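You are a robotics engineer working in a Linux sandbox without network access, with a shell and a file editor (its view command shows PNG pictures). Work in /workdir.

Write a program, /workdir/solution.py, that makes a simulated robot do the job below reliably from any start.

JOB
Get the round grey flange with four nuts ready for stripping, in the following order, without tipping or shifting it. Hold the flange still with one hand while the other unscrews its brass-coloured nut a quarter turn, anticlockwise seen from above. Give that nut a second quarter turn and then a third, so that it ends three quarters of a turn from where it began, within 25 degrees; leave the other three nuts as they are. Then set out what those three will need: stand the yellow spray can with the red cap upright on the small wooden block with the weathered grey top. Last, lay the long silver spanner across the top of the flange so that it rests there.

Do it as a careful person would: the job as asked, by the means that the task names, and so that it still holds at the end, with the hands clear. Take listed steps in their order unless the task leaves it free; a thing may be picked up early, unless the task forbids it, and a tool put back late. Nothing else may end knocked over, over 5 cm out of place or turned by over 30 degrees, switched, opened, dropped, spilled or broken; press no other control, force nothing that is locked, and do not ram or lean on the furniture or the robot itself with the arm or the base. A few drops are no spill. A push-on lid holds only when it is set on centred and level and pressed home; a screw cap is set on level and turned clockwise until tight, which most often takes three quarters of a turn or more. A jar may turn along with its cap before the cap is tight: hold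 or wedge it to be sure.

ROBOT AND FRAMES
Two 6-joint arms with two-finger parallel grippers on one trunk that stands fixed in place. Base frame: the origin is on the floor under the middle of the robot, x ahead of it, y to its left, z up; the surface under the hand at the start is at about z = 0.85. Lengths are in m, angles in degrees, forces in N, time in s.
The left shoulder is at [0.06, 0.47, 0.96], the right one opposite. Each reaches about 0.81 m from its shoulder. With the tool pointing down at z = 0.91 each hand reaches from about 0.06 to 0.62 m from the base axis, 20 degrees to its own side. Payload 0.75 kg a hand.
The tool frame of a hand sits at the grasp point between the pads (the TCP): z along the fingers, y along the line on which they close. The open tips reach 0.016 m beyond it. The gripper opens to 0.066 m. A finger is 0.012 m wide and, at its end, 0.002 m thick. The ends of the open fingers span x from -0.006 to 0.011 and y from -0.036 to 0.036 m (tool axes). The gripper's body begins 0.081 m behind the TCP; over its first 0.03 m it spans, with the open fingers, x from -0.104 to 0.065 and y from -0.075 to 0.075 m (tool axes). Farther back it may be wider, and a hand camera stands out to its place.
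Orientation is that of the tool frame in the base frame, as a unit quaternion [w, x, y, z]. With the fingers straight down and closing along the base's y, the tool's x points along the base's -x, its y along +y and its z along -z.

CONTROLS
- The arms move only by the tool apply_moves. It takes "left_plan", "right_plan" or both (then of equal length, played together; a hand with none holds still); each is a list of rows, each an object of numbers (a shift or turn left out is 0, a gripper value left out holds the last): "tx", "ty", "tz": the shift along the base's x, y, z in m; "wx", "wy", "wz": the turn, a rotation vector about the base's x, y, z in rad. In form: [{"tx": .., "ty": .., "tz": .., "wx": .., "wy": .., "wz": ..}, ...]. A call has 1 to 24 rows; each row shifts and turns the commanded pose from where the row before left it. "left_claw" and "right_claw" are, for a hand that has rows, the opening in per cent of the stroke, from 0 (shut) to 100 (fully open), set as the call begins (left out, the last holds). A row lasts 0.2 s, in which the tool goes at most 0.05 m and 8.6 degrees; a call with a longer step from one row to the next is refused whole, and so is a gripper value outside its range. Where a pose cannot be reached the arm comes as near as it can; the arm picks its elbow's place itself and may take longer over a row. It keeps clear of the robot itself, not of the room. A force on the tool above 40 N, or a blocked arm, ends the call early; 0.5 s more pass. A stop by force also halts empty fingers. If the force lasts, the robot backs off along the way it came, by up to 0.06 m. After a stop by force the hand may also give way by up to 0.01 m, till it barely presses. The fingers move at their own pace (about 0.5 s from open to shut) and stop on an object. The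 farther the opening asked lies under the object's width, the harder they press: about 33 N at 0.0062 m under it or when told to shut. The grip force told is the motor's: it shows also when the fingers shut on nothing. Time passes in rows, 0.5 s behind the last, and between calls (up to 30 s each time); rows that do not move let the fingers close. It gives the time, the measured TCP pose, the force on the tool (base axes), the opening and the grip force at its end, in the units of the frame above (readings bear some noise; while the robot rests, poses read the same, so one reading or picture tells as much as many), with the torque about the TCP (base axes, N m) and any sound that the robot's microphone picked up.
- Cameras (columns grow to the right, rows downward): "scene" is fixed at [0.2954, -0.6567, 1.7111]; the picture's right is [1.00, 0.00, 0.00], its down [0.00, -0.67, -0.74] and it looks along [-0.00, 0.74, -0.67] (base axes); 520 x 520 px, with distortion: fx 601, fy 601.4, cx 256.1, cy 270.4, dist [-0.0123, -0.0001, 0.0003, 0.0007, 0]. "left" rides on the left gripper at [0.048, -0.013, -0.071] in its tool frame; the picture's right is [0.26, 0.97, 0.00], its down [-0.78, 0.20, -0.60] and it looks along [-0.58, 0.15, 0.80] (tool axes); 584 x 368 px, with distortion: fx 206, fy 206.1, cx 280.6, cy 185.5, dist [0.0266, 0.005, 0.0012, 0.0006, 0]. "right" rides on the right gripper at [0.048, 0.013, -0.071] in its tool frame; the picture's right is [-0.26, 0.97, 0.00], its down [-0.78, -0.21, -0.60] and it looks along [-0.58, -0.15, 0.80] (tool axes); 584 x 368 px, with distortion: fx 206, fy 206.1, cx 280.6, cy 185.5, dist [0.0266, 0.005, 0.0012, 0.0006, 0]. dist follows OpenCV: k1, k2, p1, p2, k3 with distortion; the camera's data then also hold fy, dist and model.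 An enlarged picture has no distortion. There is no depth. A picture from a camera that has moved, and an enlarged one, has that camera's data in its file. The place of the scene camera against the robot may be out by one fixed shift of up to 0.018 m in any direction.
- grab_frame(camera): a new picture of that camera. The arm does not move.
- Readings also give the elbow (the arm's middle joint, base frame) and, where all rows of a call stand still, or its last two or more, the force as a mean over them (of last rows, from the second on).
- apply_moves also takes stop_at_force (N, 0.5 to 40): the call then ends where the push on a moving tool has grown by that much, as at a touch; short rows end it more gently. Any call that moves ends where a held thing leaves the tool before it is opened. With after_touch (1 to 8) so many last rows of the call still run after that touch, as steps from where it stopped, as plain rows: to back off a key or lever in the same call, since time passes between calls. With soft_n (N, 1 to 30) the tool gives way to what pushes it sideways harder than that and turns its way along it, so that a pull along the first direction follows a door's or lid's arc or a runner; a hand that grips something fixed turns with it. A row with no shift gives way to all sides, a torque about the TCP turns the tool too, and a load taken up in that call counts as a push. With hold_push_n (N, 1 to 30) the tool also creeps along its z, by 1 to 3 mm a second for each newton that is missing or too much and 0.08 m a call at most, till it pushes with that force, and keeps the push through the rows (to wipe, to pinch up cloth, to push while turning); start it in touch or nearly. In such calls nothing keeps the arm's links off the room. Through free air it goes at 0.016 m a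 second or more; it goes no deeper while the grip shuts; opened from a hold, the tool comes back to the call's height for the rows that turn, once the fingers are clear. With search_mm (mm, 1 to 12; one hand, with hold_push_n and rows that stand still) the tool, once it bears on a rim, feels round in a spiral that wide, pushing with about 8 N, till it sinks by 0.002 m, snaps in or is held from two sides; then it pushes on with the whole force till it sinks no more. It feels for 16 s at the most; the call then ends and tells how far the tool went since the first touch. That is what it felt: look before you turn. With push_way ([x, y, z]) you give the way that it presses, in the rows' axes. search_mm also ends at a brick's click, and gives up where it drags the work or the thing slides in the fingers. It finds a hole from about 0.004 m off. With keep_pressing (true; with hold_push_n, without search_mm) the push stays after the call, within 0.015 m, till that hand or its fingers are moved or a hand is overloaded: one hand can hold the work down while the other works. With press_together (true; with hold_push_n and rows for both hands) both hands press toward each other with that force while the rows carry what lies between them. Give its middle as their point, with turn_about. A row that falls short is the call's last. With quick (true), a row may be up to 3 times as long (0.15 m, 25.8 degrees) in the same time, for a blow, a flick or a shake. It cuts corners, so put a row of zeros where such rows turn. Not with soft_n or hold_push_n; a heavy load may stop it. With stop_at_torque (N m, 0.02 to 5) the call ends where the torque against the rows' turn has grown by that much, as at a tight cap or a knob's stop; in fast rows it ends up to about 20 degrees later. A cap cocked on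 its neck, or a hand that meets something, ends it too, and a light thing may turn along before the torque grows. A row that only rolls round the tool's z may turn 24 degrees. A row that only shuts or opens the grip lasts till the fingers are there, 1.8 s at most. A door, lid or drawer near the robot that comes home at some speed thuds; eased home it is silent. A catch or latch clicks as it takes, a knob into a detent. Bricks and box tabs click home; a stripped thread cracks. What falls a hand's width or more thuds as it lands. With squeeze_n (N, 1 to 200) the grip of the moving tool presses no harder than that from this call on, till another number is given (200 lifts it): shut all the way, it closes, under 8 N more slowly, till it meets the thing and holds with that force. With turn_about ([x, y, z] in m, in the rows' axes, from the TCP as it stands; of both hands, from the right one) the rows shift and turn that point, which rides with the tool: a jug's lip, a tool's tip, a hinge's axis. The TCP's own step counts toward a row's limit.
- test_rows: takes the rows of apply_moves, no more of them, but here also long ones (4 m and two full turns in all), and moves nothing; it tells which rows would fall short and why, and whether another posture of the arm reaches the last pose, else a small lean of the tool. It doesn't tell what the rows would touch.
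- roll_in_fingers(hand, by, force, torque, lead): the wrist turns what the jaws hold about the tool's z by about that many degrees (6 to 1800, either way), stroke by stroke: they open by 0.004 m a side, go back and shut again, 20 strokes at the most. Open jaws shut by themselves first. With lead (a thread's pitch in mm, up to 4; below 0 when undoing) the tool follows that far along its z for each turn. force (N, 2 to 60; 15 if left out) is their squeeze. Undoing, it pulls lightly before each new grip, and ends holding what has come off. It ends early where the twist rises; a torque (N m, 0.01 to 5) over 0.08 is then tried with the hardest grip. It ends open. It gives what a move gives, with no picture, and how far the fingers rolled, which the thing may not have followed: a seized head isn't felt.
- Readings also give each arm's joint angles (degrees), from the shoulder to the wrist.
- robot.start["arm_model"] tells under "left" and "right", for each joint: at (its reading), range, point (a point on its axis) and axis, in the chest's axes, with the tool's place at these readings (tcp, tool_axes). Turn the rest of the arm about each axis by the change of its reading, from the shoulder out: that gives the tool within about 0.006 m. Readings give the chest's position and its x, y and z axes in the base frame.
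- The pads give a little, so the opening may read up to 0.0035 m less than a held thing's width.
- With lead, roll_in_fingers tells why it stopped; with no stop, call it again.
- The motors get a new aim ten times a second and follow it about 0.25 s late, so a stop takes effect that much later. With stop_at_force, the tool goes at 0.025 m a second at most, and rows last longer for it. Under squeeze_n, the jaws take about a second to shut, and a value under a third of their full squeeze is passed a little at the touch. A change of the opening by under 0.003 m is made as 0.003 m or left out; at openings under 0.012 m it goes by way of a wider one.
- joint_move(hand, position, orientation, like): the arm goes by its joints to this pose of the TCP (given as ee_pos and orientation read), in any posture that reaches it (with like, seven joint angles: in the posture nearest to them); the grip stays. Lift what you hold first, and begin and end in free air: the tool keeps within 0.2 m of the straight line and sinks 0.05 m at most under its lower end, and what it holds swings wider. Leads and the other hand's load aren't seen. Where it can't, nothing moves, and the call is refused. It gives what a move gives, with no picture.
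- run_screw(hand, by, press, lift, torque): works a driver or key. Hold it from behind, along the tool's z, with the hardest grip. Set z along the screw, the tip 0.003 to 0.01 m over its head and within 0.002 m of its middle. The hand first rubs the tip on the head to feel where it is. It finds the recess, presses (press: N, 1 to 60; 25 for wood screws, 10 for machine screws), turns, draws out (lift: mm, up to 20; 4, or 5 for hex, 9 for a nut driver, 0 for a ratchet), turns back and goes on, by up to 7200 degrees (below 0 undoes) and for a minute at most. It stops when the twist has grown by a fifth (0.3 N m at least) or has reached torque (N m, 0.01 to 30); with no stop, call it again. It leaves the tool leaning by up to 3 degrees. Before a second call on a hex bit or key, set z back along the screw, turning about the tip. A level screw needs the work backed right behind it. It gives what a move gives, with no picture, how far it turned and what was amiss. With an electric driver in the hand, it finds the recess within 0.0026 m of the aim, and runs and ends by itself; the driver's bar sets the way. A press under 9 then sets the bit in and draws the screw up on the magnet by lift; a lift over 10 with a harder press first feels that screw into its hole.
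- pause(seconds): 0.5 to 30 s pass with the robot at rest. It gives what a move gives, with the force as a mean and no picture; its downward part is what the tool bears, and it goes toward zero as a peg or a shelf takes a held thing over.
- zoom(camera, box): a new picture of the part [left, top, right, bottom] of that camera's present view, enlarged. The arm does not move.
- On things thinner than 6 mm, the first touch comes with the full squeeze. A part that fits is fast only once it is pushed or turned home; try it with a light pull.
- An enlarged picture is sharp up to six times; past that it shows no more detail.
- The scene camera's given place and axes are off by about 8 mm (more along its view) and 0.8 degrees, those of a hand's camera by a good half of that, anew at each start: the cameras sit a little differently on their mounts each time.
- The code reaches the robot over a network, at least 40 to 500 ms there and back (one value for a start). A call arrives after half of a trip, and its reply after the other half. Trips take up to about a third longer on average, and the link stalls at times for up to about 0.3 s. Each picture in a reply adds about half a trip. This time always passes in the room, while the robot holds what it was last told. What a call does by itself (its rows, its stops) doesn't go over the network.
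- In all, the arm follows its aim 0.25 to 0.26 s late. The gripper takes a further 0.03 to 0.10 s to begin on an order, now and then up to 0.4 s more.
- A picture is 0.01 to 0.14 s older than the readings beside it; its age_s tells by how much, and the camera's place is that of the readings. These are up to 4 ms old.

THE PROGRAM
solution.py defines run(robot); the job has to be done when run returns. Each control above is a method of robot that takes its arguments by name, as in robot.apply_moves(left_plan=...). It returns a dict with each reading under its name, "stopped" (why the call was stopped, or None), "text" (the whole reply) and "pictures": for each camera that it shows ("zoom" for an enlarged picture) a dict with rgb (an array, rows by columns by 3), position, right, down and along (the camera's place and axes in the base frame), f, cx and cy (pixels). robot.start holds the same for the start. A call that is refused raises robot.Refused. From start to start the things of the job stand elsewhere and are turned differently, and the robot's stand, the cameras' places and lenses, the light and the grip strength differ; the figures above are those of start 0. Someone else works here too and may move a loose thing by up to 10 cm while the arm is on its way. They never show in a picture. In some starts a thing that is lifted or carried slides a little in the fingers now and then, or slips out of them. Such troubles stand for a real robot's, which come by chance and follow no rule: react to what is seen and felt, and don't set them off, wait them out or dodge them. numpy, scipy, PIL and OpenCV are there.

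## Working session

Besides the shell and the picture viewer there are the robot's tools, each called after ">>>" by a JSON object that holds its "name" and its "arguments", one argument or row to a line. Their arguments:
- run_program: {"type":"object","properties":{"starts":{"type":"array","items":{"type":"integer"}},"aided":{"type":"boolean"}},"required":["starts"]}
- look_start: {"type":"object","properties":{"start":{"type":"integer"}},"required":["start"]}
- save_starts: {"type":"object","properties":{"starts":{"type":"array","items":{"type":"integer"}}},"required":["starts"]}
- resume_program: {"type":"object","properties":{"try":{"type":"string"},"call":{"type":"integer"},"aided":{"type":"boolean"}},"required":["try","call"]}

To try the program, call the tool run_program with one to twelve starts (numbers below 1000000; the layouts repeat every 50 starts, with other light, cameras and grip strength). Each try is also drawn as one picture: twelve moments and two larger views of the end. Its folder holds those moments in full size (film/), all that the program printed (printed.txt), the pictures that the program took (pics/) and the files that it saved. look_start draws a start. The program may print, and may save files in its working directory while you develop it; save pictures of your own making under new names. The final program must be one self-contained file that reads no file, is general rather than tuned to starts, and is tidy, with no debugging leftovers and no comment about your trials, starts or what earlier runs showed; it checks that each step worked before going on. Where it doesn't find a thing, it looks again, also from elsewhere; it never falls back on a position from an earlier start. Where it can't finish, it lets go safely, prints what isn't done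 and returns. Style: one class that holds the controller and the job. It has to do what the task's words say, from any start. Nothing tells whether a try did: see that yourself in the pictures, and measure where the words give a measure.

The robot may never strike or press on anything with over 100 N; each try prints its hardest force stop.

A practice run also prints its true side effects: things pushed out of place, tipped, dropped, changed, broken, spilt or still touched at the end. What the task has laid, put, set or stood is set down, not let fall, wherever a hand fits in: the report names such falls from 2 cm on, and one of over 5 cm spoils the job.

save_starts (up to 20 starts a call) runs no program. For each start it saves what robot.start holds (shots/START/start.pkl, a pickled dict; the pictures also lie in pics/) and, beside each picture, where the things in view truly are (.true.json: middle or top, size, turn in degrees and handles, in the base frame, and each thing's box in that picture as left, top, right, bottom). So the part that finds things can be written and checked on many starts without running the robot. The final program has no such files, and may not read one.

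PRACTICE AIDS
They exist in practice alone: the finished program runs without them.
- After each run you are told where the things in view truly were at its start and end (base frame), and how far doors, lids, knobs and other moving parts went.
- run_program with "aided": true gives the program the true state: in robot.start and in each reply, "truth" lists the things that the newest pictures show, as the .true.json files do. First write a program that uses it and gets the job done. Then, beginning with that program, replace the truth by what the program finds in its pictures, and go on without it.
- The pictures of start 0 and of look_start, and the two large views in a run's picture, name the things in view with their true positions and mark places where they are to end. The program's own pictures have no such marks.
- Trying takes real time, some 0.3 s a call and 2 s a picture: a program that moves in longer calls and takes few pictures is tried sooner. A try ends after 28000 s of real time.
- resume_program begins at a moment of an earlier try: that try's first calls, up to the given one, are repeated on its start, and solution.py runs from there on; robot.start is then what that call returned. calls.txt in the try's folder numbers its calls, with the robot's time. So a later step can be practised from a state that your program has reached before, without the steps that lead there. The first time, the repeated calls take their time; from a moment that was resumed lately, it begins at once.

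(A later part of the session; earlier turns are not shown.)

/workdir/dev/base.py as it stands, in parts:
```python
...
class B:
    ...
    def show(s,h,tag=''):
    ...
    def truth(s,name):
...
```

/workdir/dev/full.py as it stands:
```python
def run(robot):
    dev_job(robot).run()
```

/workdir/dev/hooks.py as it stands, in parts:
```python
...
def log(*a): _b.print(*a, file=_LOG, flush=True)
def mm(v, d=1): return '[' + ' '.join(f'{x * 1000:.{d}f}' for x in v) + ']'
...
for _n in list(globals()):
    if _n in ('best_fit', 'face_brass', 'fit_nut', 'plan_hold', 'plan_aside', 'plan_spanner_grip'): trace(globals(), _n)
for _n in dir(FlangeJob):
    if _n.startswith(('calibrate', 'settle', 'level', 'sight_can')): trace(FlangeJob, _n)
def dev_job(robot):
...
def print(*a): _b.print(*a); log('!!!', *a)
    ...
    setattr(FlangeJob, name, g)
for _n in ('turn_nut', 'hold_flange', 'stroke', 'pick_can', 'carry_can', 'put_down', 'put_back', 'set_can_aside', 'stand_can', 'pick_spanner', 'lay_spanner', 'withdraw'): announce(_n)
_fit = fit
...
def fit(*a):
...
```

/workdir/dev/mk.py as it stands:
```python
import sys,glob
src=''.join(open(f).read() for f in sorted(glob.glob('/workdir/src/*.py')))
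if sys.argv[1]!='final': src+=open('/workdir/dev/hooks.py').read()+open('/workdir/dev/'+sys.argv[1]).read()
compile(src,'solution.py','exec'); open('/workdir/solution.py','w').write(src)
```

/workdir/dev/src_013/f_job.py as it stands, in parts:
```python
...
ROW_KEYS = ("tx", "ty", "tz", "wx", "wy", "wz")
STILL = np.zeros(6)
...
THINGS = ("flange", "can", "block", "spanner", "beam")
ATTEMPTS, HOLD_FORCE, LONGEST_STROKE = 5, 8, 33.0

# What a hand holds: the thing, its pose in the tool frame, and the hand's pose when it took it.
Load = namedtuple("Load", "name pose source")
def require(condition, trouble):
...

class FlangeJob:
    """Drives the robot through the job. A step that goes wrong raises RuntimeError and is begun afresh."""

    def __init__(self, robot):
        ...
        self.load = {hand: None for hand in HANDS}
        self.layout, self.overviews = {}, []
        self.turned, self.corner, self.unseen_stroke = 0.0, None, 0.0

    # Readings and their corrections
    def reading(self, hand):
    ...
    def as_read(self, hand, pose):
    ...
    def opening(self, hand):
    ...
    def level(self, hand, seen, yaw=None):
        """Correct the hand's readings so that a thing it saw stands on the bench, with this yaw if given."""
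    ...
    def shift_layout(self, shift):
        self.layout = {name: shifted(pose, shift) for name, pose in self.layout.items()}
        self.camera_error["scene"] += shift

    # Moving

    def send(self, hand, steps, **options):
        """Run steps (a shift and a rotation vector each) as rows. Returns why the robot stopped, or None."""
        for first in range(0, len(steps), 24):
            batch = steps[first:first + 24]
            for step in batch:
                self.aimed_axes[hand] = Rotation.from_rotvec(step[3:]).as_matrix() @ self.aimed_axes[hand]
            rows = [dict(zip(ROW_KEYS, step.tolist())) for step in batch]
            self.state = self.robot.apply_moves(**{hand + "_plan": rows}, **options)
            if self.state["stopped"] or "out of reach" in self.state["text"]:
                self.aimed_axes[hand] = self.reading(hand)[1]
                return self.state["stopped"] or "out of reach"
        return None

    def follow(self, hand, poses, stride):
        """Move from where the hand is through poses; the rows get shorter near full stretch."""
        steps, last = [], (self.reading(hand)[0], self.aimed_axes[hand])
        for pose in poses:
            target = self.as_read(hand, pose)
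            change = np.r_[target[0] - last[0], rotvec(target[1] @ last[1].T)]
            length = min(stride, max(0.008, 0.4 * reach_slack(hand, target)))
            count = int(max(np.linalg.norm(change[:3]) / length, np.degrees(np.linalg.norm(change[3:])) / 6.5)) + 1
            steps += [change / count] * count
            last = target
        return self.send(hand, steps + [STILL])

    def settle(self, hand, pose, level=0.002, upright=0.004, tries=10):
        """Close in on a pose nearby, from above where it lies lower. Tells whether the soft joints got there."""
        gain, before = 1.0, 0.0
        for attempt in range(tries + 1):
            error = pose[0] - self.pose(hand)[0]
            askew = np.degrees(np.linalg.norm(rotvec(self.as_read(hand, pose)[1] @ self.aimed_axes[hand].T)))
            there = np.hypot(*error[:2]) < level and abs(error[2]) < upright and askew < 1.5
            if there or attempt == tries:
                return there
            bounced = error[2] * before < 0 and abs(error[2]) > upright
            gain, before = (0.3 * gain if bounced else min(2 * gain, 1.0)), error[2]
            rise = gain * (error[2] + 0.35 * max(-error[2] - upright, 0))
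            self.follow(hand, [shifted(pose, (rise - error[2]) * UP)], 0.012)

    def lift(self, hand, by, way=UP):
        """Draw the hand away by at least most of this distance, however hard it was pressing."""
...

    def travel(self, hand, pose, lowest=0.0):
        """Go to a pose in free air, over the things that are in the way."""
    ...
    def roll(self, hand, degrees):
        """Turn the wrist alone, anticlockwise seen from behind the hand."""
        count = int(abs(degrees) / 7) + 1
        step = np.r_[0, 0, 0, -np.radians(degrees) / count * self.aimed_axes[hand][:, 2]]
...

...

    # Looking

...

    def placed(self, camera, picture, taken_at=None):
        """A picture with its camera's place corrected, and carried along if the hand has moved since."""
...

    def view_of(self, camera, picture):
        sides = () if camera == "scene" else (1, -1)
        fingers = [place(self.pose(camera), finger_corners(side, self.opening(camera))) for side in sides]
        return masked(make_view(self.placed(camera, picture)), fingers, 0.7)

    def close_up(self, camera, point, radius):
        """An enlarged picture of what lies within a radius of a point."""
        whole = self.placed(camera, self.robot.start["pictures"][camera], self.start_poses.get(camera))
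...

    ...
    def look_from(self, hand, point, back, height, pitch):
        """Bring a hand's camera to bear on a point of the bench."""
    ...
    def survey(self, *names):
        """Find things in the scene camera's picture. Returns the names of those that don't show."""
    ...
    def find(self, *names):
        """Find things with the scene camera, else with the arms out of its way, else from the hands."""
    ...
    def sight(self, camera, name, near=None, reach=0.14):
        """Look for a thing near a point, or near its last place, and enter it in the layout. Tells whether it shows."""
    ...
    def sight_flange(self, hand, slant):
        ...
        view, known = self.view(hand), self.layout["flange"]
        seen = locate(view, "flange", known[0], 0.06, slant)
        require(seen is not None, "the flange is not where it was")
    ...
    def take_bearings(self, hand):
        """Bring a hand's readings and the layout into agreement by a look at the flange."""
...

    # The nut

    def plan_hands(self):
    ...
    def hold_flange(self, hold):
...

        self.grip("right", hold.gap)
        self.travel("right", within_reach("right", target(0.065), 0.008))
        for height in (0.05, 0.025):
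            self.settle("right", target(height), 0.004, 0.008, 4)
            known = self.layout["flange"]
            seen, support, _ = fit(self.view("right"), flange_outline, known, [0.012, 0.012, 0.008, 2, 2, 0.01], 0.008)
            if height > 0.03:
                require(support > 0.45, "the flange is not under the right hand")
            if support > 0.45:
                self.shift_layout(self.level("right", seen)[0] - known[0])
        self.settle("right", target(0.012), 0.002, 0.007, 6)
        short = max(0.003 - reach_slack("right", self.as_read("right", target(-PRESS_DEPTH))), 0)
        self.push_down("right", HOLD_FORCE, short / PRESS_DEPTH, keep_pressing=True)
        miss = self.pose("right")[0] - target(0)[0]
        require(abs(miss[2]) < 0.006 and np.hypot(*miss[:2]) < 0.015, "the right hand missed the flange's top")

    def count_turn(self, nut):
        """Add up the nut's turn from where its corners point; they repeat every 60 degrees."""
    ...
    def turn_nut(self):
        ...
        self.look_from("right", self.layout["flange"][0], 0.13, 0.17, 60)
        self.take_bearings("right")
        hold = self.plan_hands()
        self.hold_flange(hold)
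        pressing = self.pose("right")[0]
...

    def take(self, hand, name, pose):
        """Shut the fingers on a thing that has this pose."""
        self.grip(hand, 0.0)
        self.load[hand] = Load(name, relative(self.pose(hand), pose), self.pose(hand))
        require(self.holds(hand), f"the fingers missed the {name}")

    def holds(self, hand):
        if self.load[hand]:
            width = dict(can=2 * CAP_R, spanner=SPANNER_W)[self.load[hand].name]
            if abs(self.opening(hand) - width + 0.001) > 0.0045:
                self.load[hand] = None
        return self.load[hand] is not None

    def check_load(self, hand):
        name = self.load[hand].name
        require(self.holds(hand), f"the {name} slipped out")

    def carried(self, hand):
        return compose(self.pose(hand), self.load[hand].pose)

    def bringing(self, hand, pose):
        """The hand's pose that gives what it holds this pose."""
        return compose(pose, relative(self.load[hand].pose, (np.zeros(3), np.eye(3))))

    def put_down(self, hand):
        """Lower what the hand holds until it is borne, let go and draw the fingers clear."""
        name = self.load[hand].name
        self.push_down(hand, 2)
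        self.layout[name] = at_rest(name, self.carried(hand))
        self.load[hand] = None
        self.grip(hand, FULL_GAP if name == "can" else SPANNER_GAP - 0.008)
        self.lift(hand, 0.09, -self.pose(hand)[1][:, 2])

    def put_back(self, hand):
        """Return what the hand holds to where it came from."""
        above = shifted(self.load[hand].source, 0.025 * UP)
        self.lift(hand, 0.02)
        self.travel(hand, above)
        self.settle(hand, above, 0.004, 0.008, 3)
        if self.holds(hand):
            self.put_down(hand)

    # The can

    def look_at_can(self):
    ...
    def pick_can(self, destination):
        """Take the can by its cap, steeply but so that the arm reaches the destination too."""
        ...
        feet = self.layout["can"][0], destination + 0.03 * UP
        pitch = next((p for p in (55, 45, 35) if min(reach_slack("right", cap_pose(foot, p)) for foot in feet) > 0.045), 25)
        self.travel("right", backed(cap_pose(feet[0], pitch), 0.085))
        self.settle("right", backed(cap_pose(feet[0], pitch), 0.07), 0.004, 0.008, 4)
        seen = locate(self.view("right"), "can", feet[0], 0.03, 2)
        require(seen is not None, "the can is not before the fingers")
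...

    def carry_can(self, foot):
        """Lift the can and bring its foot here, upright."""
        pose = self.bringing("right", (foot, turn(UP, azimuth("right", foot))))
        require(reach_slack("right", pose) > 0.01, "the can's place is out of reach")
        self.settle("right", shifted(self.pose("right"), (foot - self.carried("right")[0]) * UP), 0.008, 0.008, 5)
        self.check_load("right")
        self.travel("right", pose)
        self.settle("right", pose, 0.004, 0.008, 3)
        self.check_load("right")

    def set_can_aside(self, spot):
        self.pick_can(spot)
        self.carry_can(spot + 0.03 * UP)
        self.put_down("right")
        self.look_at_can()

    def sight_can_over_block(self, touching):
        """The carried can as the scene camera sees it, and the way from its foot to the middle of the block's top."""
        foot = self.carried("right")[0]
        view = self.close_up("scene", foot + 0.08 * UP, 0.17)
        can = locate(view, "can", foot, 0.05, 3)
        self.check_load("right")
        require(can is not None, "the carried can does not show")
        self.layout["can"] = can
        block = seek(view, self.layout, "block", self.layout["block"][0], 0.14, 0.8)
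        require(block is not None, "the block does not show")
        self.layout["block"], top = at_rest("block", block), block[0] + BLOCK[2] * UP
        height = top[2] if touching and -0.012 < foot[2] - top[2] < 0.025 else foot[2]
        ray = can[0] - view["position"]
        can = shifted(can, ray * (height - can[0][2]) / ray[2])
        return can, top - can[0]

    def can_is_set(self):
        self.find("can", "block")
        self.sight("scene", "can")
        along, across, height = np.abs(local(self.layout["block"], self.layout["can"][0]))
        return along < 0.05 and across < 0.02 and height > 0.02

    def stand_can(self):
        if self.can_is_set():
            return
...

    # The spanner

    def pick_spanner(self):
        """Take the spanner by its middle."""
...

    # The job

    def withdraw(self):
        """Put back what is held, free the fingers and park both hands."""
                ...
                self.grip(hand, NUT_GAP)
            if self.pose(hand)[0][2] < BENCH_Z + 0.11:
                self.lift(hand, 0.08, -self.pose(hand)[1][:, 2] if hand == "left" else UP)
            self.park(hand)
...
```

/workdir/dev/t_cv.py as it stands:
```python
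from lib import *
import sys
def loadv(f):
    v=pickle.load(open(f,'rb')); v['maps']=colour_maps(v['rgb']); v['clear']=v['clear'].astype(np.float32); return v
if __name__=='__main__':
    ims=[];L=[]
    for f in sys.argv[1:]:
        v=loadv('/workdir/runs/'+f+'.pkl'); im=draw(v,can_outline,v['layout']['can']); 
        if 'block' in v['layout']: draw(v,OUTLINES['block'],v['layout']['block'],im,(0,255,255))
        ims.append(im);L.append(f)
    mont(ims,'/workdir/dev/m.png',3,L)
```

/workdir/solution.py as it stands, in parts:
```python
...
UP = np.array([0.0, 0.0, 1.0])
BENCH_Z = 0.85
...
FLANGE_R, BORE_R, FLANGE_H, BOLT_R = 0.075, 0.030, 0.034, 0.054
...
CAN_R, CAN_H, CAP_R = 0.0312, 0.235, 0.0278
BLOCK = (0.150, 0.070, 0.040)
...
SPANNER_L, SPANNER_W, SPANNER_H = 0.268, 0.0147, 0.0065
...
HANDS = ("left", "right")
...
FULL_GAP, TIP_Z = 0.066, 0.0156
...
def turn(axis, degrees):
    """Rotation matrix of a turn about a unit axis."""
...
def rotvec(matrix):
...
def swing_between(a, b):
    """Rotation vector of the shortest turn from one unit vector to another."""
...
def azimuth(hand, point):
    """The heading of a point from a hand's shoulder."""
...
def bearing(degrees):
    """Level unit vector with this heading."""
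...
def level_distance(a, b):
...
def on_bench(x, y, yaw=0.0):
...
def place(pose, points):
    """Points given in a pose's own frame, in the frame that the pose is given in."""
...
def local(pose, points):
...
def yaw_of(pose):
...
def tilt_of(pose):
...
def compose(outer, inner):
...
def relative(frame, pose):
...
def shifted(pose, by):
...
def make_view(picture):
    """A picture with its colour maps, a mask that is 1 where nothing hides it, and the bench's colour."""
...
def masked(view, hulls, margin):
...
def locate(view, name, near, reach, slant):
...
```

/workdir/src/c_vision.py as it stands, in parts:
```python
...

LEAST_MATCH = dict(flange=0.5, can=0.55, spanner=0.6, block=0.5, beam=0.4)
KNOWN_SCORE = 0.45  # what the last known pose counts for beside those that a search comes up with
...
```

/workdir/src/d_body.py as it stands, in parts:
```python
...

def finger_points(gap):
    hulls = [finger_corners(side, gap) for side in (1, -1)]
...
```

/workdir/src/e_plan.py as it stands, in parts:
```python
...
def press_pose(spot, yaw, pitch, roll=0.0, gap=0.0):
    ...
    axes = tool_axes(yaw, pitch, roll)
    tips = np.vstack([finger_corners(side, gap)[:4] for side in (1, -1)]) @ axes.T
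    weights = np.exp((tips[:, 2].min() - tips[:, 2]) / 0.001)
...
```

```bash
cd /workdir && python3 - <<'E'
def sub(f,a,b):
    s=open(f).read(); assert s.count(a)==1,(f,a,s.count(a)); open(f,'w').write(s.replace(a,b))
def between(f,a,b,new):
    s=open(f).read(); i=s.index(a); j=s.index(b,i); open(f,'w').write(s[:i]+new+s[j:])
f='src/f_job.py'
sub(f,'''ATTEMPTS, HOLD_FORCE, LONGEST_STROKE = 5, 8, 33.0
''','''ATTEMPTS, HOLD_FORCE, TOUCH_FORCE, LONGEST_STROKE, CAN_HOVER = 8, 6, 3, 33.0, 0.032
GRIP_WIDTH, RELEASE_GAP = dict(can=2 * CAP_R, spanner=SPANNER_W), dict(can=FULL_GAP, spanner=0.032)
''')
sub(f,'''        self.layout, self.overviews = {}, []
''','''        self.layout, self.overviews = {}, []
        self.fallen, self.failed_ways = set(), []
''')
sub(f,'''        self.camera_error["scene"] += shift
''','''        self.overviews = [dict(view, position=view["position"] + shift) for view in self.overviews]
        self.camera_error["scene"] += shift
''')
between(f,'    def send(self','    def lift(self','''    def send(self, hand, steps, **options):
        """Run steps (a shift and a rotation vector each) as rows. Tells whether the robot stopped short."""
        for first in range(0, len(steps), 24):
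            batch = steps[first:first + 24]
            for step in batch:
                self.aimed_axes[hand] = Rotation.from_rotvec(step[3:]).as_matrix() @ self.aimed_axes[hand]
            rows = [dict(zip(ROW_KEYS, step.tolist())) for step in batch]
            self.state = self.robot.apply_moves(**{hand + "_plan": rows}, **options)
            stopped = bool(self.state["stopped"]) or "out of reach" in self.state["text"]
            if stopped:
                self.aimed_axes[hand] = self.reading(hand)[1]
            self.check_load(hand)
            if stopped:
                return True
        return False

    def follow(self, hand, poses, stride):
        """Move from where the hand is through poses; the rows get shorter near full stretch."""
        steps, last = [], (self.reading(hand)[0], self.aimed_axes[hand])
        for pose in poses:
            target = self.as_read(hand, pose)
            change = np.r_[target[0] - last[0], rotvec(target[1] @ last[1].T)]
            steps += in_steps(change, min(stride, max(0.008, 0.4 * reach_slack(hand, target))))
            last = target
        return self.send(hand, steps + [STILL])

    def settle(self, hand, pose, level=0.002, upright=0.004, tries=10):
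        """Close in on a pose nearby, from above where it lies lower. Tells whether the soft joints got there."""
        gain, before, resisted = 1.0, 0.0, 0.0
        for attempt in range(tries + 1):
            error = pose[0] - self.pose(hand)[0]
            askew = np.degrees(np.linalg.norm(rotvec(self.as_read(hand, pose)[1] @ self.aimed_axes[hand].T)))
            there = np.hypot(*error[:2]) < level and abs(error[2]) < upright and askew < 1.5
            if there or attempt == tries or resisted > 0.04:
                return there
            bounced = error[2] * before < 0 and abs(error[2]) > upright
            gain, before = (0.3 * gain if bounced else min(2 * gain, 1.0)), error[2]
            rise = gain * (error[2] + 0.35 * max(-error[2] - upright, 0))
            self.follow(hand, [shifted(pose, (rise - error[2]) * UP)], 0.012)
            sunk = pose[0][2] - error[2] - self.pose(hand)[0][2]
            resisted = resisted - rise if sunk < 0.002 < -rise else 0.0

''')
sub(f,'''class FlangeJob:''','''def in_steps(change, length):
    """A shift and a rotation vector split into equal steps that are short enough for rows."""
    count = int(max(np.linalg.norm(change[:3]) / length, np.degrees(np.linalg.norm(change[3:])) / 6.5)) + 1
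    return [change / count] * count


class FlangeJob:''')
between(f,'        count = int(abs(degrees) / 7) + 1','    # Looking','''        self.send(hand, in_steps(np.r_[0, 0, 0, -np.radians(degrees) * self.aimed_axes[hand][:, 2]], 1) + [STILL])

    def push_down(self, hand, force, inward=0.0, **options):
        """Sink until the hand bears on something with this force, slanting toward the shoulder if asked."""
        way = -UP - inward * bearing(azimuth(hand, self.pose(hand)[0]))
        for _ in range(6):
            before = self.pose(hand)[0][2]
            self.send(hand, [STILL] * 14, hold_push_n=force, push_way=(way / np.linalg.norm(way)).tolist(), **options)
            if before - self.pose(hand)[0][2] < 0.002:
                break

''')
between(f,'    def view_of(self','    def close_up','''    def view_of(self, camera, picture):
        """A picture without what the fingers hide in it, or for the scene camera the arms."""
        hulls = {hand: arm_hulls(hand, self.pose(hand), self.opening(hand)) for hand in HANDS}
        hiding = hulls["left"] + hulls["right"] if camera == "scene" else hulls[camera][:2]
        return masked(make_view(self.placed(camera, picture)), hiding, 0.2 if camera == "scene" else 0.7)

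''')
sub(f,'locate(view, "flange", known[0], 0.06, slant)','locate(view, "flange", known, 0.06, slant)')
sub(f,'''    # The nut
''','''    def level_on_flange(self, hand):
        """The same from close by, where little of the flange may show. Tells whether it did."""
        known = self.layout["flange"]
        seen = locate(self.view(hand), "flange", known, 0.03, 2)
        if seen is not None:
            self.shift_layout(self.level(hand, seen)[0] - known[0])
        return seen is not None

    # The nut
''')
between(f,'        self.grip("right", hold.gap)\n','    def count_turn','''        self.grip("right", hold.gap)
        self.travel("right", within_reach("right", target(0.065), 0.008))
        self.settle("right", target(0.05), 0.004, 0.008, 4)
        require(self.level_on_flange("right"), "the flange is not under the right hand")
        if hold.cost > 0.6:
            hold = plan_hold(self.layout, like=hold)
        self.settle("right", target(0.025), 0.004, 0.008, 4)
        self.level_on_flange("right")
        self.settle("right", target(0.012), 0.002, 0.007, 6)
        short = max(0.003 - reach_slack("right", self.as_read("right", target(-PRESS_DEPTH))), 0)
        self.push_down("right", HOLD_FORCE, short / PRESS_DEPTH, keep_pressing=True)
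        tips = local(self.layout["flange"], place(self.pose("right"), finger_tips(hold.gap)))
        bearing_on = (np.abs(tips[:, 2] - FLANGE_H) < 0.006) & (np.hypot(tips[:, 0], tips[:, 1]) < FLANGE_R - 0.001)
        require(bearing_on.any() and level_distance(self.pose("right")[0], target(0)[0]) < 0.015,
                "the right hand missed the flange's top")

''')
sub(f,'''        self.take_bearings("right")
''','''        self.take_bearings("right")
        self.survey("can", "block")
''')
between(f,'    def take(self','    # The can','''    def take(self, hand, name, pose):
        """Shut the fingers on a thing that has this pose."""
        self.grip(hand, 0.0)
        self.load[hand] = Load(name, relative(self.pose(hand), pose), pose)
        self.check_load(hand)

    def check_load(self, hand):
        """What the fingers have lost has to be taken and set down anew, wherever it fell."""
        load = self.load[hand]
        if load and abs(self.opening(hand) - GRIP_WIDTH[load.name] + 0.001) > 0.0045:
            self.fallen.add(load.name)
            self.let_go(hand)
            raise RuntimeError(f"the {load.name} is not between the fingers")

    def carried(self, hand):
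        return compose(self.pose(hand), self.load[hand].pose)

    def bringing(self, hand, pose):
        """The hand's pose that gives what it holds this pose."""
        return compose(pose, inverse(self.load[hand].pose))

    def let_go(self, hand):
        """Open the fingers and draw them clear."""
        name = self.load[hand].name
        self.layout[name] = at_rest(name, self.carried(hand))
        self.load[hand] = None
        self.grip(hand, RELEASE_GAP[name])
        self.lift(hand, 0.09, -self.pose(hand)[1][:, 2])

    def put_down(self, hand):
        """Lower what the hand holds until it is borne, and let go."""
        self.push_down(hand, TOUCH_FORCE)
        self.fallen.discard(self.load[hand].name)
        self.let_go(hand)

    def put_back(self, hand):
        """Return what the hand holds to where it came from."""
        above = self.bringing(hand, shifted(self.load[hand].source, 0.025 * UP))
        self.lift(hand, 0.03)
        self.travel(hand, above)
        self.settle(hand, above, 0.004, 0.01, 3)
        self.put_down(hand)

''')
sub(f,'''# What a hand holds: the thing, its pose in the tool frame, and the hand's pose when it took it.''','''# What a hand holds: the thing, its pose in the tool frame, and its pose before it was taken.''')
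sub(f,'''for foot in feet) > 0.045), 25)''','''for foot in feet) > 0.085), 25)''')
sub(f,'''locate(self.view("right"), "can", feet[0], 0.03, 2)''','''locate(self.view("right"), "can", self.layout["can"], 0.03, 2)''')
between(f,'    def carry_can(self','    # The spanner','''    def carry_can(self, foot):
        """Lift the can and bring its foot over a point, upright."""
        pose = self.bringing("right", (foot + CAN_HOVER * UP, turn(UP, azimuth("right", foot))))
        require(reach_slack("right", pose) > 0.01, "the can's place is out of reach")
        self.lift("right", max(pose[0][2] - self.pose("right")[0][2], 0.001))
        self.travel("right", pose)
        self.settle("right", pose, 0.008, 0.012, 3)

    def set_can_aside(self, spot):
        self.pick_can(spot)
        self.carry_can(spot)
        self.put_down("right")
        self.look_at_can()

    def sight_can_over_block(self, touching):
        """The carried can as the scene camera sees it, and the level way from its foot to the middle of the block.

        That camera is poor at depth, so the can is slid along the line of sight to the height that it must have.
        """
        hanging = shifted((self.pose("right")[0], np.eye(3)), -CAP_GRIP_Z * UP)
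        view = self.close_up("scene", hanging[0] + 0.08 * UP, 0.17)
        can = locate(view, "can", hanging, 0.05, 3)
        require(can is not None, "the carried can does not show")
        self.layout["can"] = can
        block = seek(view, self.layout, "block", self.layout["block"][0], 0.14, 0.8)
        require(block is not None, "the block does not show")
        self.layout["block"], top = at_rest("block", block), block[0] + BLOCK[2] * UP
        borne = touching and -0.012 < hanging[0][2] - top[2] < 0.025
        height = top[2] + CAN_R * np.sin(np.radians(tilt_of(can))) if borne else hanging[0][2]
        ray = can[0] - view["position"]
        can = shifted(can, ray * (height - can[0][2]) / ray[2])
        return can, (top - can[0]) * [1, 1, 0], borne

    def can_is_set(self):
        self.find("can", "block")
        self.sight("scene", "can")
        along, across, height = np.abs(local(self.layout["block"], self.layout["can"][0]))
        return along < 0.04 and across < 0.018 and height > 0.02 and "can" not in self.fallen

    def stand_can(self):
        if self.can_is_set():
            return
        self.pick_can(self.layout["block"][0] + BLOCK[2] * UP)
        self.carry_can(self.layout["block"][0] + BLOCK[2] * UP)
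        allowance = np.zeros(3)  # for how the can strays while it is lowered
        for attempt in range(6):
            can, way, _ = self.sight_can_over_block(False)
            if np.linalg.norm(way) > 0.035:
                self.carry_can(self.carried("right")[0] * [1, 1, 0] + way + (BENCH_Z + BLOCK[2]) * UP)
                continue
            righting = swing_between(can[1][:, 2], UP)
            shift = way + allowance + np.cross(righting, CAP_GRIP_Z * can[1][:, 2])
            self.send("right", in_steps(np.r_[shift, righting], 0.008) + [STILL])
            self.push_down("right", TOUCH_FORCE)
            can, way, borne = self.sight_can_over_block(True)
            along, across, _ = way @ self.layout["block"][1]
            if borne and np.hypot(along / 2.5, across) < 0.007 + 0.0012 * attempt and tilt_of(can) < 3.5 + 0.3 * attempt:
                break
            allowance += 0.8 * way * borne
            self.lift("right", CAN_HOVER)
        else:
            raise RuntimeError("the can does not get onto the block")
        self.put_down("right")
        self.withdraw()
        require(self.can_is_set(), "the can is not on the block")

''')
between(f,'    def pick_spanner(self','    # The job','''    def look_at_spanner(self):
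        self.grip("left", FULL_GAP)
        self.look_from("left", self.layout["spanner"][0], 0.06, 0.20, 80)
        require(self.sight("left", "spanner"), "the spanner is not where it was")

    def pick_spanner(self, grip):
        """Take the spanner with the hand at this pose in its frame."""
        def target(height):
            return shifted(compose(self.layout["spanner"], grip), height * UP)

        raised = self.layout["spanner"][0][2] > BENCH_Z
        spread = [0.01, 0.01, 0.008, 3, 3, 4] if raised else [0.01, 0.01, 0.005, 0.5, 1, 4]
        self.travel("left", within_reach("left", target(0.10)))
        for height in (0.09, 0.04):
            self.settle("left", within_reach("left", target(height)), 0.004, 0.01, 3)
            seen, support, _ = fit(self.view("left"), spanner_outline, self.layout["spanner"], spread, 0.007)
            require(support > 0.4, "the spanner is not under the fingers")
            self.layout["spanner"] = at_rest("spanner", seen if raised else on_bench(*seen[0][:2], yaw_of(seen)))
        self.grip("left", SPANNER_GAP)
        self.settle("left", target(0.015), 0.003, 0.007, 5)
        if raised:
            self.settle("left", target(0), 0.003, 0.004, 5)
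        else:
            self.push_down("left", TOUCH_FORCE)
        self.take("left", "spanner", compose(self.pose("left"), inverse(grip)))
        self.lift("left", 0.05)

    def spanner_on_flange(self):
        along, across, _ = np.abs(local(self.layout["spanner"], self.layout["flange"][0] + FLANGE_H * UP))
        return along < 0.04 and across < 0.022 and abs(self.layout["spanner"][0][2] - BENCH_Z - FLANGE_H) < 0.016

    def spanner_lies_level(self):
        """Measure the spanner's slope against the flange's top, in one enlarged picture from the hand."""
        view = self.close_up("left", self.layout["spanner"][0], 0.16)
        flange = locate(view, "flange", self.layout["flange"], 0.03, 2)
        seen, support, _ = fit(view, spanner_outline, self.layout["spanner"], [0.01, 0.01, 0.01, LEANING, LEANING, 3], 0.005)
        return flange is None or support < 0.5 or abs(slope_of(relative(flange, seen))) < 4.5

    def lay_spanner(self):
        self.find("flange", "spanner")
        self.look_at_spanner()
        if self.spanner_on_flange() and "spanner" not in self.fallen and self.spanner_lies_level():
            return
        grip, across = plan_spanner(self.layout, self.overviews, self.failed_ways)

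        def target(height):
            return shifted(compose(compose(self.layout["flange"], across), grip), height * UP)

        self.pick_spanner(grip)
        self.travel("left", within_reach("left", target(0.055)), BENCH_Z + 0.10)
        require(self.level_on_flange("left"), "the flange is not under the spanner")
        self.settle("left", target(0.035), 0.005, 0.012, 2)
        self.settle("left", target(0.015), 0.003, 0.007, 5)
        self.put_down("left")
        self.look_at_spanner()
        require(self.spanner_on_flange(), "the spanner is not across the flange")
        if not self.spanner_lies_level():
            self.fallen.add("spanner")
            self.failed_ways.append(yaw_of(across))
            raise RuntimeError("the spanner does not lie level on the flange")

''')
sub(f,'''            if self.holds(hand):
                self.put_back(hand)''','''            if self.load[hand]:
                self.put_back(hand)''')
sub(f,'''            if self.pose(hand)[0][2] < BENCH_Z + 0.11:
                self.lift(hand, 0.08, -self.pose(hand)[1][:, 2] if hand == "left" else UP)''','''            pose = self.pose(hand)
            if pose[0][2] < BENCH_Z + 0.11 or hand_clearance(self.layout, hand, pose, self.opening(hand)) < 0.02:
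                self.lift(hand, 0.08, -pose[1][:, 2] if hand == "left" else UP)''')
sub('src/d_body.py','''def finger_points(gap):''','''def finger_tips(gap):
    return np.vstack([finger_corners(side, gap)[:4] for side in (1, -1)])


def finger_points(gap):''')
sub('src/e_plan.py','''np.vstack([finger_corners(side, gap)[:4] for side in (1, -1)]) @ axes.T''','''finger_tips(gap) @ axes.T''')
f='dev/hooks.py'
sub(f,"'plan_spanner_grip')","'plan_spanner')")
sub(f,"'sight_can')","'sight_can', 'spanner_')")
sub(f,"'pick_spanner', ","'pick_spanner', 'let_go', ")
E
grep -n "holds\|spanner_is_laid\|check_load" src/*.py; python3 dev/mk.py full.py; python3 -m pyflakes solution.py 2>/dev/null | head
```

```text
src/a_head.py:3:The right hand holds the flange down while the left turns the brass nut by three
src/c_vision.py:311:    spread holds how far the guess may be off (x, y, z in m, then turns about them in
src/d_body.py:152:    load holds points of what the hand carries, in its tool frame.
src/e_plan.py:116:    failed holds the ways in which it has not come to lie level.
src/f_job.py:12:# What a hand holds: the thing, its pose in the tool frame, and its pose before it was taken.
src/f_job.py:93:            self.check_load(hand)
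src/f_job.py:415:        self.check_load(hand)
src/f_job.py:417:    def check_load(self, hand):
src/f_job.py:429:        """The hand's pose that gives what it holds this pose."""
src/f_job.py:441:        """Lower what the hand holds until it is borne, and let go."""
src/f_job.py:447:        """Return what the hand holds to where it came from."""
```

```bash
cd /workdir && cat > dev/t_sp.py <<'E'
from t_cv import *
from multiprocessing import Pool
import re
def cands(v,lay,near,reach,slant,fs):
    hulls=[place(lay[o],p) for o,p in [('can',CAN_POINTS),('flange',FLANGE_POINTS)] if o in lay]
    v=masked(v,hulls,0); c=search(v,'spanner',on_bench(*near[:2])[0],reach,slant)
    c=[(p,s) for p,s in c if thing_distance('flange',lay['flange'],place(p,CORES['spanner'])).min()>0]
    c+=search(v,'spanner',lay['flange'][0]+FLANGE_H*UP,.07,slant)
    c.append((lay['spanner'],KNOWN_SCORE))
    out=[]
    for p,s in c:
        f,sup,vis=fit(v,spanner_outline,p,[.02,.02,.004*fs,fs,fs,8],.008); out.append((f,s,sup,vis))
    return out
def one(f):
    v=loadv(f); lay=v['layout']; T=v['truth'].get('bench spanner')
    if 'flange' not in lay or T is None: return
    t=np.array(T['centre']); s=f[14:-4]+' z%.0f'%(t[2]*1000)
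    m=lambda x:(.85*x[2]*min(1,x[3]/.4)+.15*x[1])
    ok=lambda x:level_distance(x[0][0],t)<.045 and abs(wrap(yaw_of(x[0])-T['yaw'],180))<8
    b=lambda L:'%.2f(e%.2f v%.2f)'%(m(max(L,key=m)),*max(L,key=m)[2:]) if L else 'none'
    for fs in ((.8,6) if 'scene' in f else (2,6)):
        r=cands(v,lay,(.45,0),.62,.8,fs) if 'scene' in f else cands(v,lay,t,.14,2,fs)
        s+=' | T '+b([x for x in r if ok(x)])+' F '+b([x for x in r if not ok(x)])
    return s
if __name__=='__main__':
    fs=[]
    for run in sorted(glob.glob('/workdir/runs/'+sys.argv[1])):
        L=open(run+'/log.txt').read().split('\n'); seen=set()
        for f in sorted(glob.glob(run+'/v*_scene.pkl')):
            v=pickle.load(open(f,'rb'))
            if v['f']>750 or 'spanner' not in v['layout'] or 'can' not in v['layout'] or 'bench spanner' not in v['truth'] or v['layout']['can'][0][2]<.87: continue
            key=(str(v['truth']['bench spanner']['centre']))
            if key in seen: continue
            seen.add(key); fs.append(f)
        for i,l in enumerate(L):
            if 'best_fit (spanner, 2)' in l and '_left' in L[i-1]: fs.append(run+'/'+L[i-1].strip()+'.pkl')
    for s in Pool(2).imap(one,fs):
        if s: print(s)
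E
OMP_NUM_THREADS=1 python3 dev/t_sp.py "013_*"
```

```text
013_start0/v221_scene z853 | T 0.81(e0.83 v0.49) F 0.53(e0.53 v0.56) | T 0.80(e0.82 v0.50) F 0.52(e0.52 v0.58)
013_start0/v228_left z853 | T none F 0.31(e0.29 v0.97) | T none F 0.31(e0.29 v0.96)
013_start0/v240_left z853 | T none F 0.32(e0.30 v0.98) | T none F 0.32(e0.29 v0.97)
013_start0/v252_left z853 | T none F 0.33(e0.31 v0.92) | T none F 0.32(e0.30 v0.92)
013_start0/v264_left z853 | T none F 0.33(e0.30 v0.98) | T none F 0.32(e0.30 v0.96)
013_start0/v276_left z853 | T none F 0.32(e0.29 v0.97) | T none F 0.32(e0.29 v0.96)
013_start11/v226_scene z853 | T 0.94(e0.94 v1.00) F 0.51(e0.48 v0.39) | T 0.94(e0.94 v1.00) F 0.50(e0.51 v0.37)
013_start11/v254_scene z853 | T 0.94(e0.94 v1.00) F 0.50(e0.46 v0.41) | T 0.94(e0.94 v1.00) F 0.50(e0.51 v0.37)
013_start11/v288_scene z887 | T 0.73(e0.76 v0.58) F 0.52(e0.54 v0.36) | T 0.86(e0.91 v0.58) F 0.52(e0.54 v0.36)
013_start11/v233_left z853 | T 0.93(e0.98 v0.73) F 0.53(e0.55 v0.52) | T 0.84(e0.88 v0.70) F 0.54(e0.56 v0.50)
013_start11/v259_left z853 | T 0.89(e0.91 v0.73) F 0.58(e0.58 v0.62) | T 0.87(e0.89 v0.68) F 0.62(e0.62 v0.58)
013_start14/v212_scene z853 | T 0.96(e0.97 v0.94) F 0.62(e0.62 v0.76) | T 0.98(e0.99 v0.94) F 0.62(e0.61 v0.79)
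013_start14/v254_scene z900 | T 0.21(e0.16 v0.57) F 0.38(e0.37 v0.58) | T 0.75(e0.80 v0.53) F 0.37(e0.35 v0.59)
013_start14/v219_left z853 | T 0.94(e0.96 v0.86) F 0.63(e0.62 v0.65) | T 0.94(e0.96 v0.86) F 0.62(e0.62 v0.65)
013_start17/v177_scene z853 | T 0.78(e0.78 v0.54) F 0.50(e0.46 v1.00) | T 0.79(e0.79 v0.52) F 0.53(e0.49 v1.00)
013_start17/v203_scene z853 | T 0.85(e0.86 v0.70) F 0.55(e0.53 v0.52) | T 0.84(e0.85 v0.68) F 0.55(e0.53 v0.53)
013_start17/v242_scene z853 | T 0.89(e0.90 v0.70) F 0.52(e0.48 v0.50) | T 0.89(e0.89 v0.69) F 0.50(e0.47 v0.50)
013_start17/v266_scene z853 | T 0.81(e0.84 v0.67) F 0.52(e0.49 v1.00) | T 0.81(e0.83 v0.66) F 0.52(e0.50 v1.00)
013_start17/v184_left z853 | T 0.97(e0.99 v0.95) F 0.53(e0.51 v0.64) | T 0.98(e0.99 v0.95) F 0.53(e0.51 v0.61)
013_start17/v208_left z853 | T 0.95(e0.96 v0.96) F 0.55(e0.53 v0.67) | T 0.96(e0.97 v0.95) F 0.56(e0.54 v0.67)
013_start17/v247_left z853 | T 0.95(e0.98 v0.97) F 0.50(e0.50 v0.66) | T 0.95(e0.99 v0.97) F 0.51(e0.50 v0.63)
013_start17/v271_left z853 | T 0.41(e0.43 v0.45) F 0.38(e0.41 v0.55) | T 0.45(e0.47 v0.44) F 0.34(e0.37 v0.55)
013_start17/v278_left z853 | T 0.71(e0.79 v0.40) F 0.62(e0.71 v0.42) | T 0.64(e0.72 v0.40) F 0.61(e0.69 v0.42)
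013_start23/v356_scene z853 | T 0.96(e0.98 v1.00) F 0.49(e0.48 v1.00) | T 0.96(e0.99 v1.00) F 0.48(e0.47 v1.00)
013_start23/v394_scene z887 | T 0.80(e0.86 v0.55) F 0.36(e0.36 v0.54) | T 0.84(e0.90 v0.55) F 0.36(e0.36 v0.54)
013_start23/v363_left z853 | T 0.98(e0.99 v1.00) F 0.47(e0.44 v1.00) | T 0.98(e0.99 v1.00) F 0.47(e0.44 v1.00)
013_start26/v244_scene z853 | T 0.87(e0.86 v1.00) F 0.37(e0.35 v1.00) | T 0.93(e0.93 v1.00) F 0.38(e0.36 v1.00)
013_start26/v283_scene z887 | T 0.88(e0.95 v0.53) F 0.37(e0.37 v0.86) | T 0.88(e0.95 v0.53) F 0.37(e0.36 v0.86)
013_start26/v251_left z853 | T 0.98(e1.00 v0.91) F 0.56(e0.57 v0.63) | T 0.96(e0.98 v0.91) F 0.56(e0.57 v0.63)
013_start6/v211_scene z853 | T 0.98(e1.00 v1.00) F 0.52(e0.51 v1.00) | T 0.98(e1.00 v1.00) F 0.53(e0.46 v0.48)
013_start6/v227_scene z853 | T 0.90(e0.89 v0.73) F 0.58(e0.54 v0.78) | T 0.90(e0.89 v0.73) F 0.57(e0.52 v0.81)
013_start6/v263_scene z887 | T 0.89(e0.97 v0.58) F 0.50(e0.43 v0.48) | T 0.89(e0.96 v0.58) F 0.53(e0.47 v0.48)
013_start6/v218_left z853 | T 0.95(e0.98 v0.92) F 0.55(e0.54 v0.67) | T 0.94(e0.97 v0.92) F 0.52(e0.51 v0.67)
013_start6/v232_left z853 | T 0.98(e0.98 v0.89) F 0.61(e0.61 v0.67) | T 0.98(e0.98 v0.89) F 0.60(e0.59 v0.63)
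013_start7/v188_scene z853 | T 0.90(e0.90 v1.00) F 0.50(e0.48 v1.00) | T 0.90(e0.89 v1.00) F 0.49(e0.47 v1.00)
013_start7/v226_scene z887 | T 0.90(e0.98 v0.58) F 0.40(e0.38 v0.52) | T 0.90(e0.98 v0.58) F 0.40(e0.38 v0.53)
013_start7/v195_left z853 | T 0.94(e0.97 v0.91) F 0.59(e0.61 v0.67) | T 0.93(e0.96 v0.91) F 0.62(e0.64 v0.67)
```

```bash
cd /workdir && sed -i 's/can=0.55, spanner=0.6, block/can=0.55, spanner=0.66, block/' src/c_vision.py && cat >> dev/hooks.py <<'E'
_lies = FlangeJob.spanner_lies_level
def spanner_lies_level(self):
    r = _lies(self); log('  = truth', {k: self.robot.truth.get('bench spanner', {}).get(k) for k in ('centre', 'yaw', 'tilt')}); return r
FlangeJob.spanner_lies_level = spanner_lies_level
_slope = slope_of
def slope_of(p):
    r = _slope(p); log(f'  = slope {r:.1f} in', _sys._getframe(1).f_code.co_name, mm(p[0])); return r
E
python3 dev/mk.py full.py
```

```text
(no output)
```

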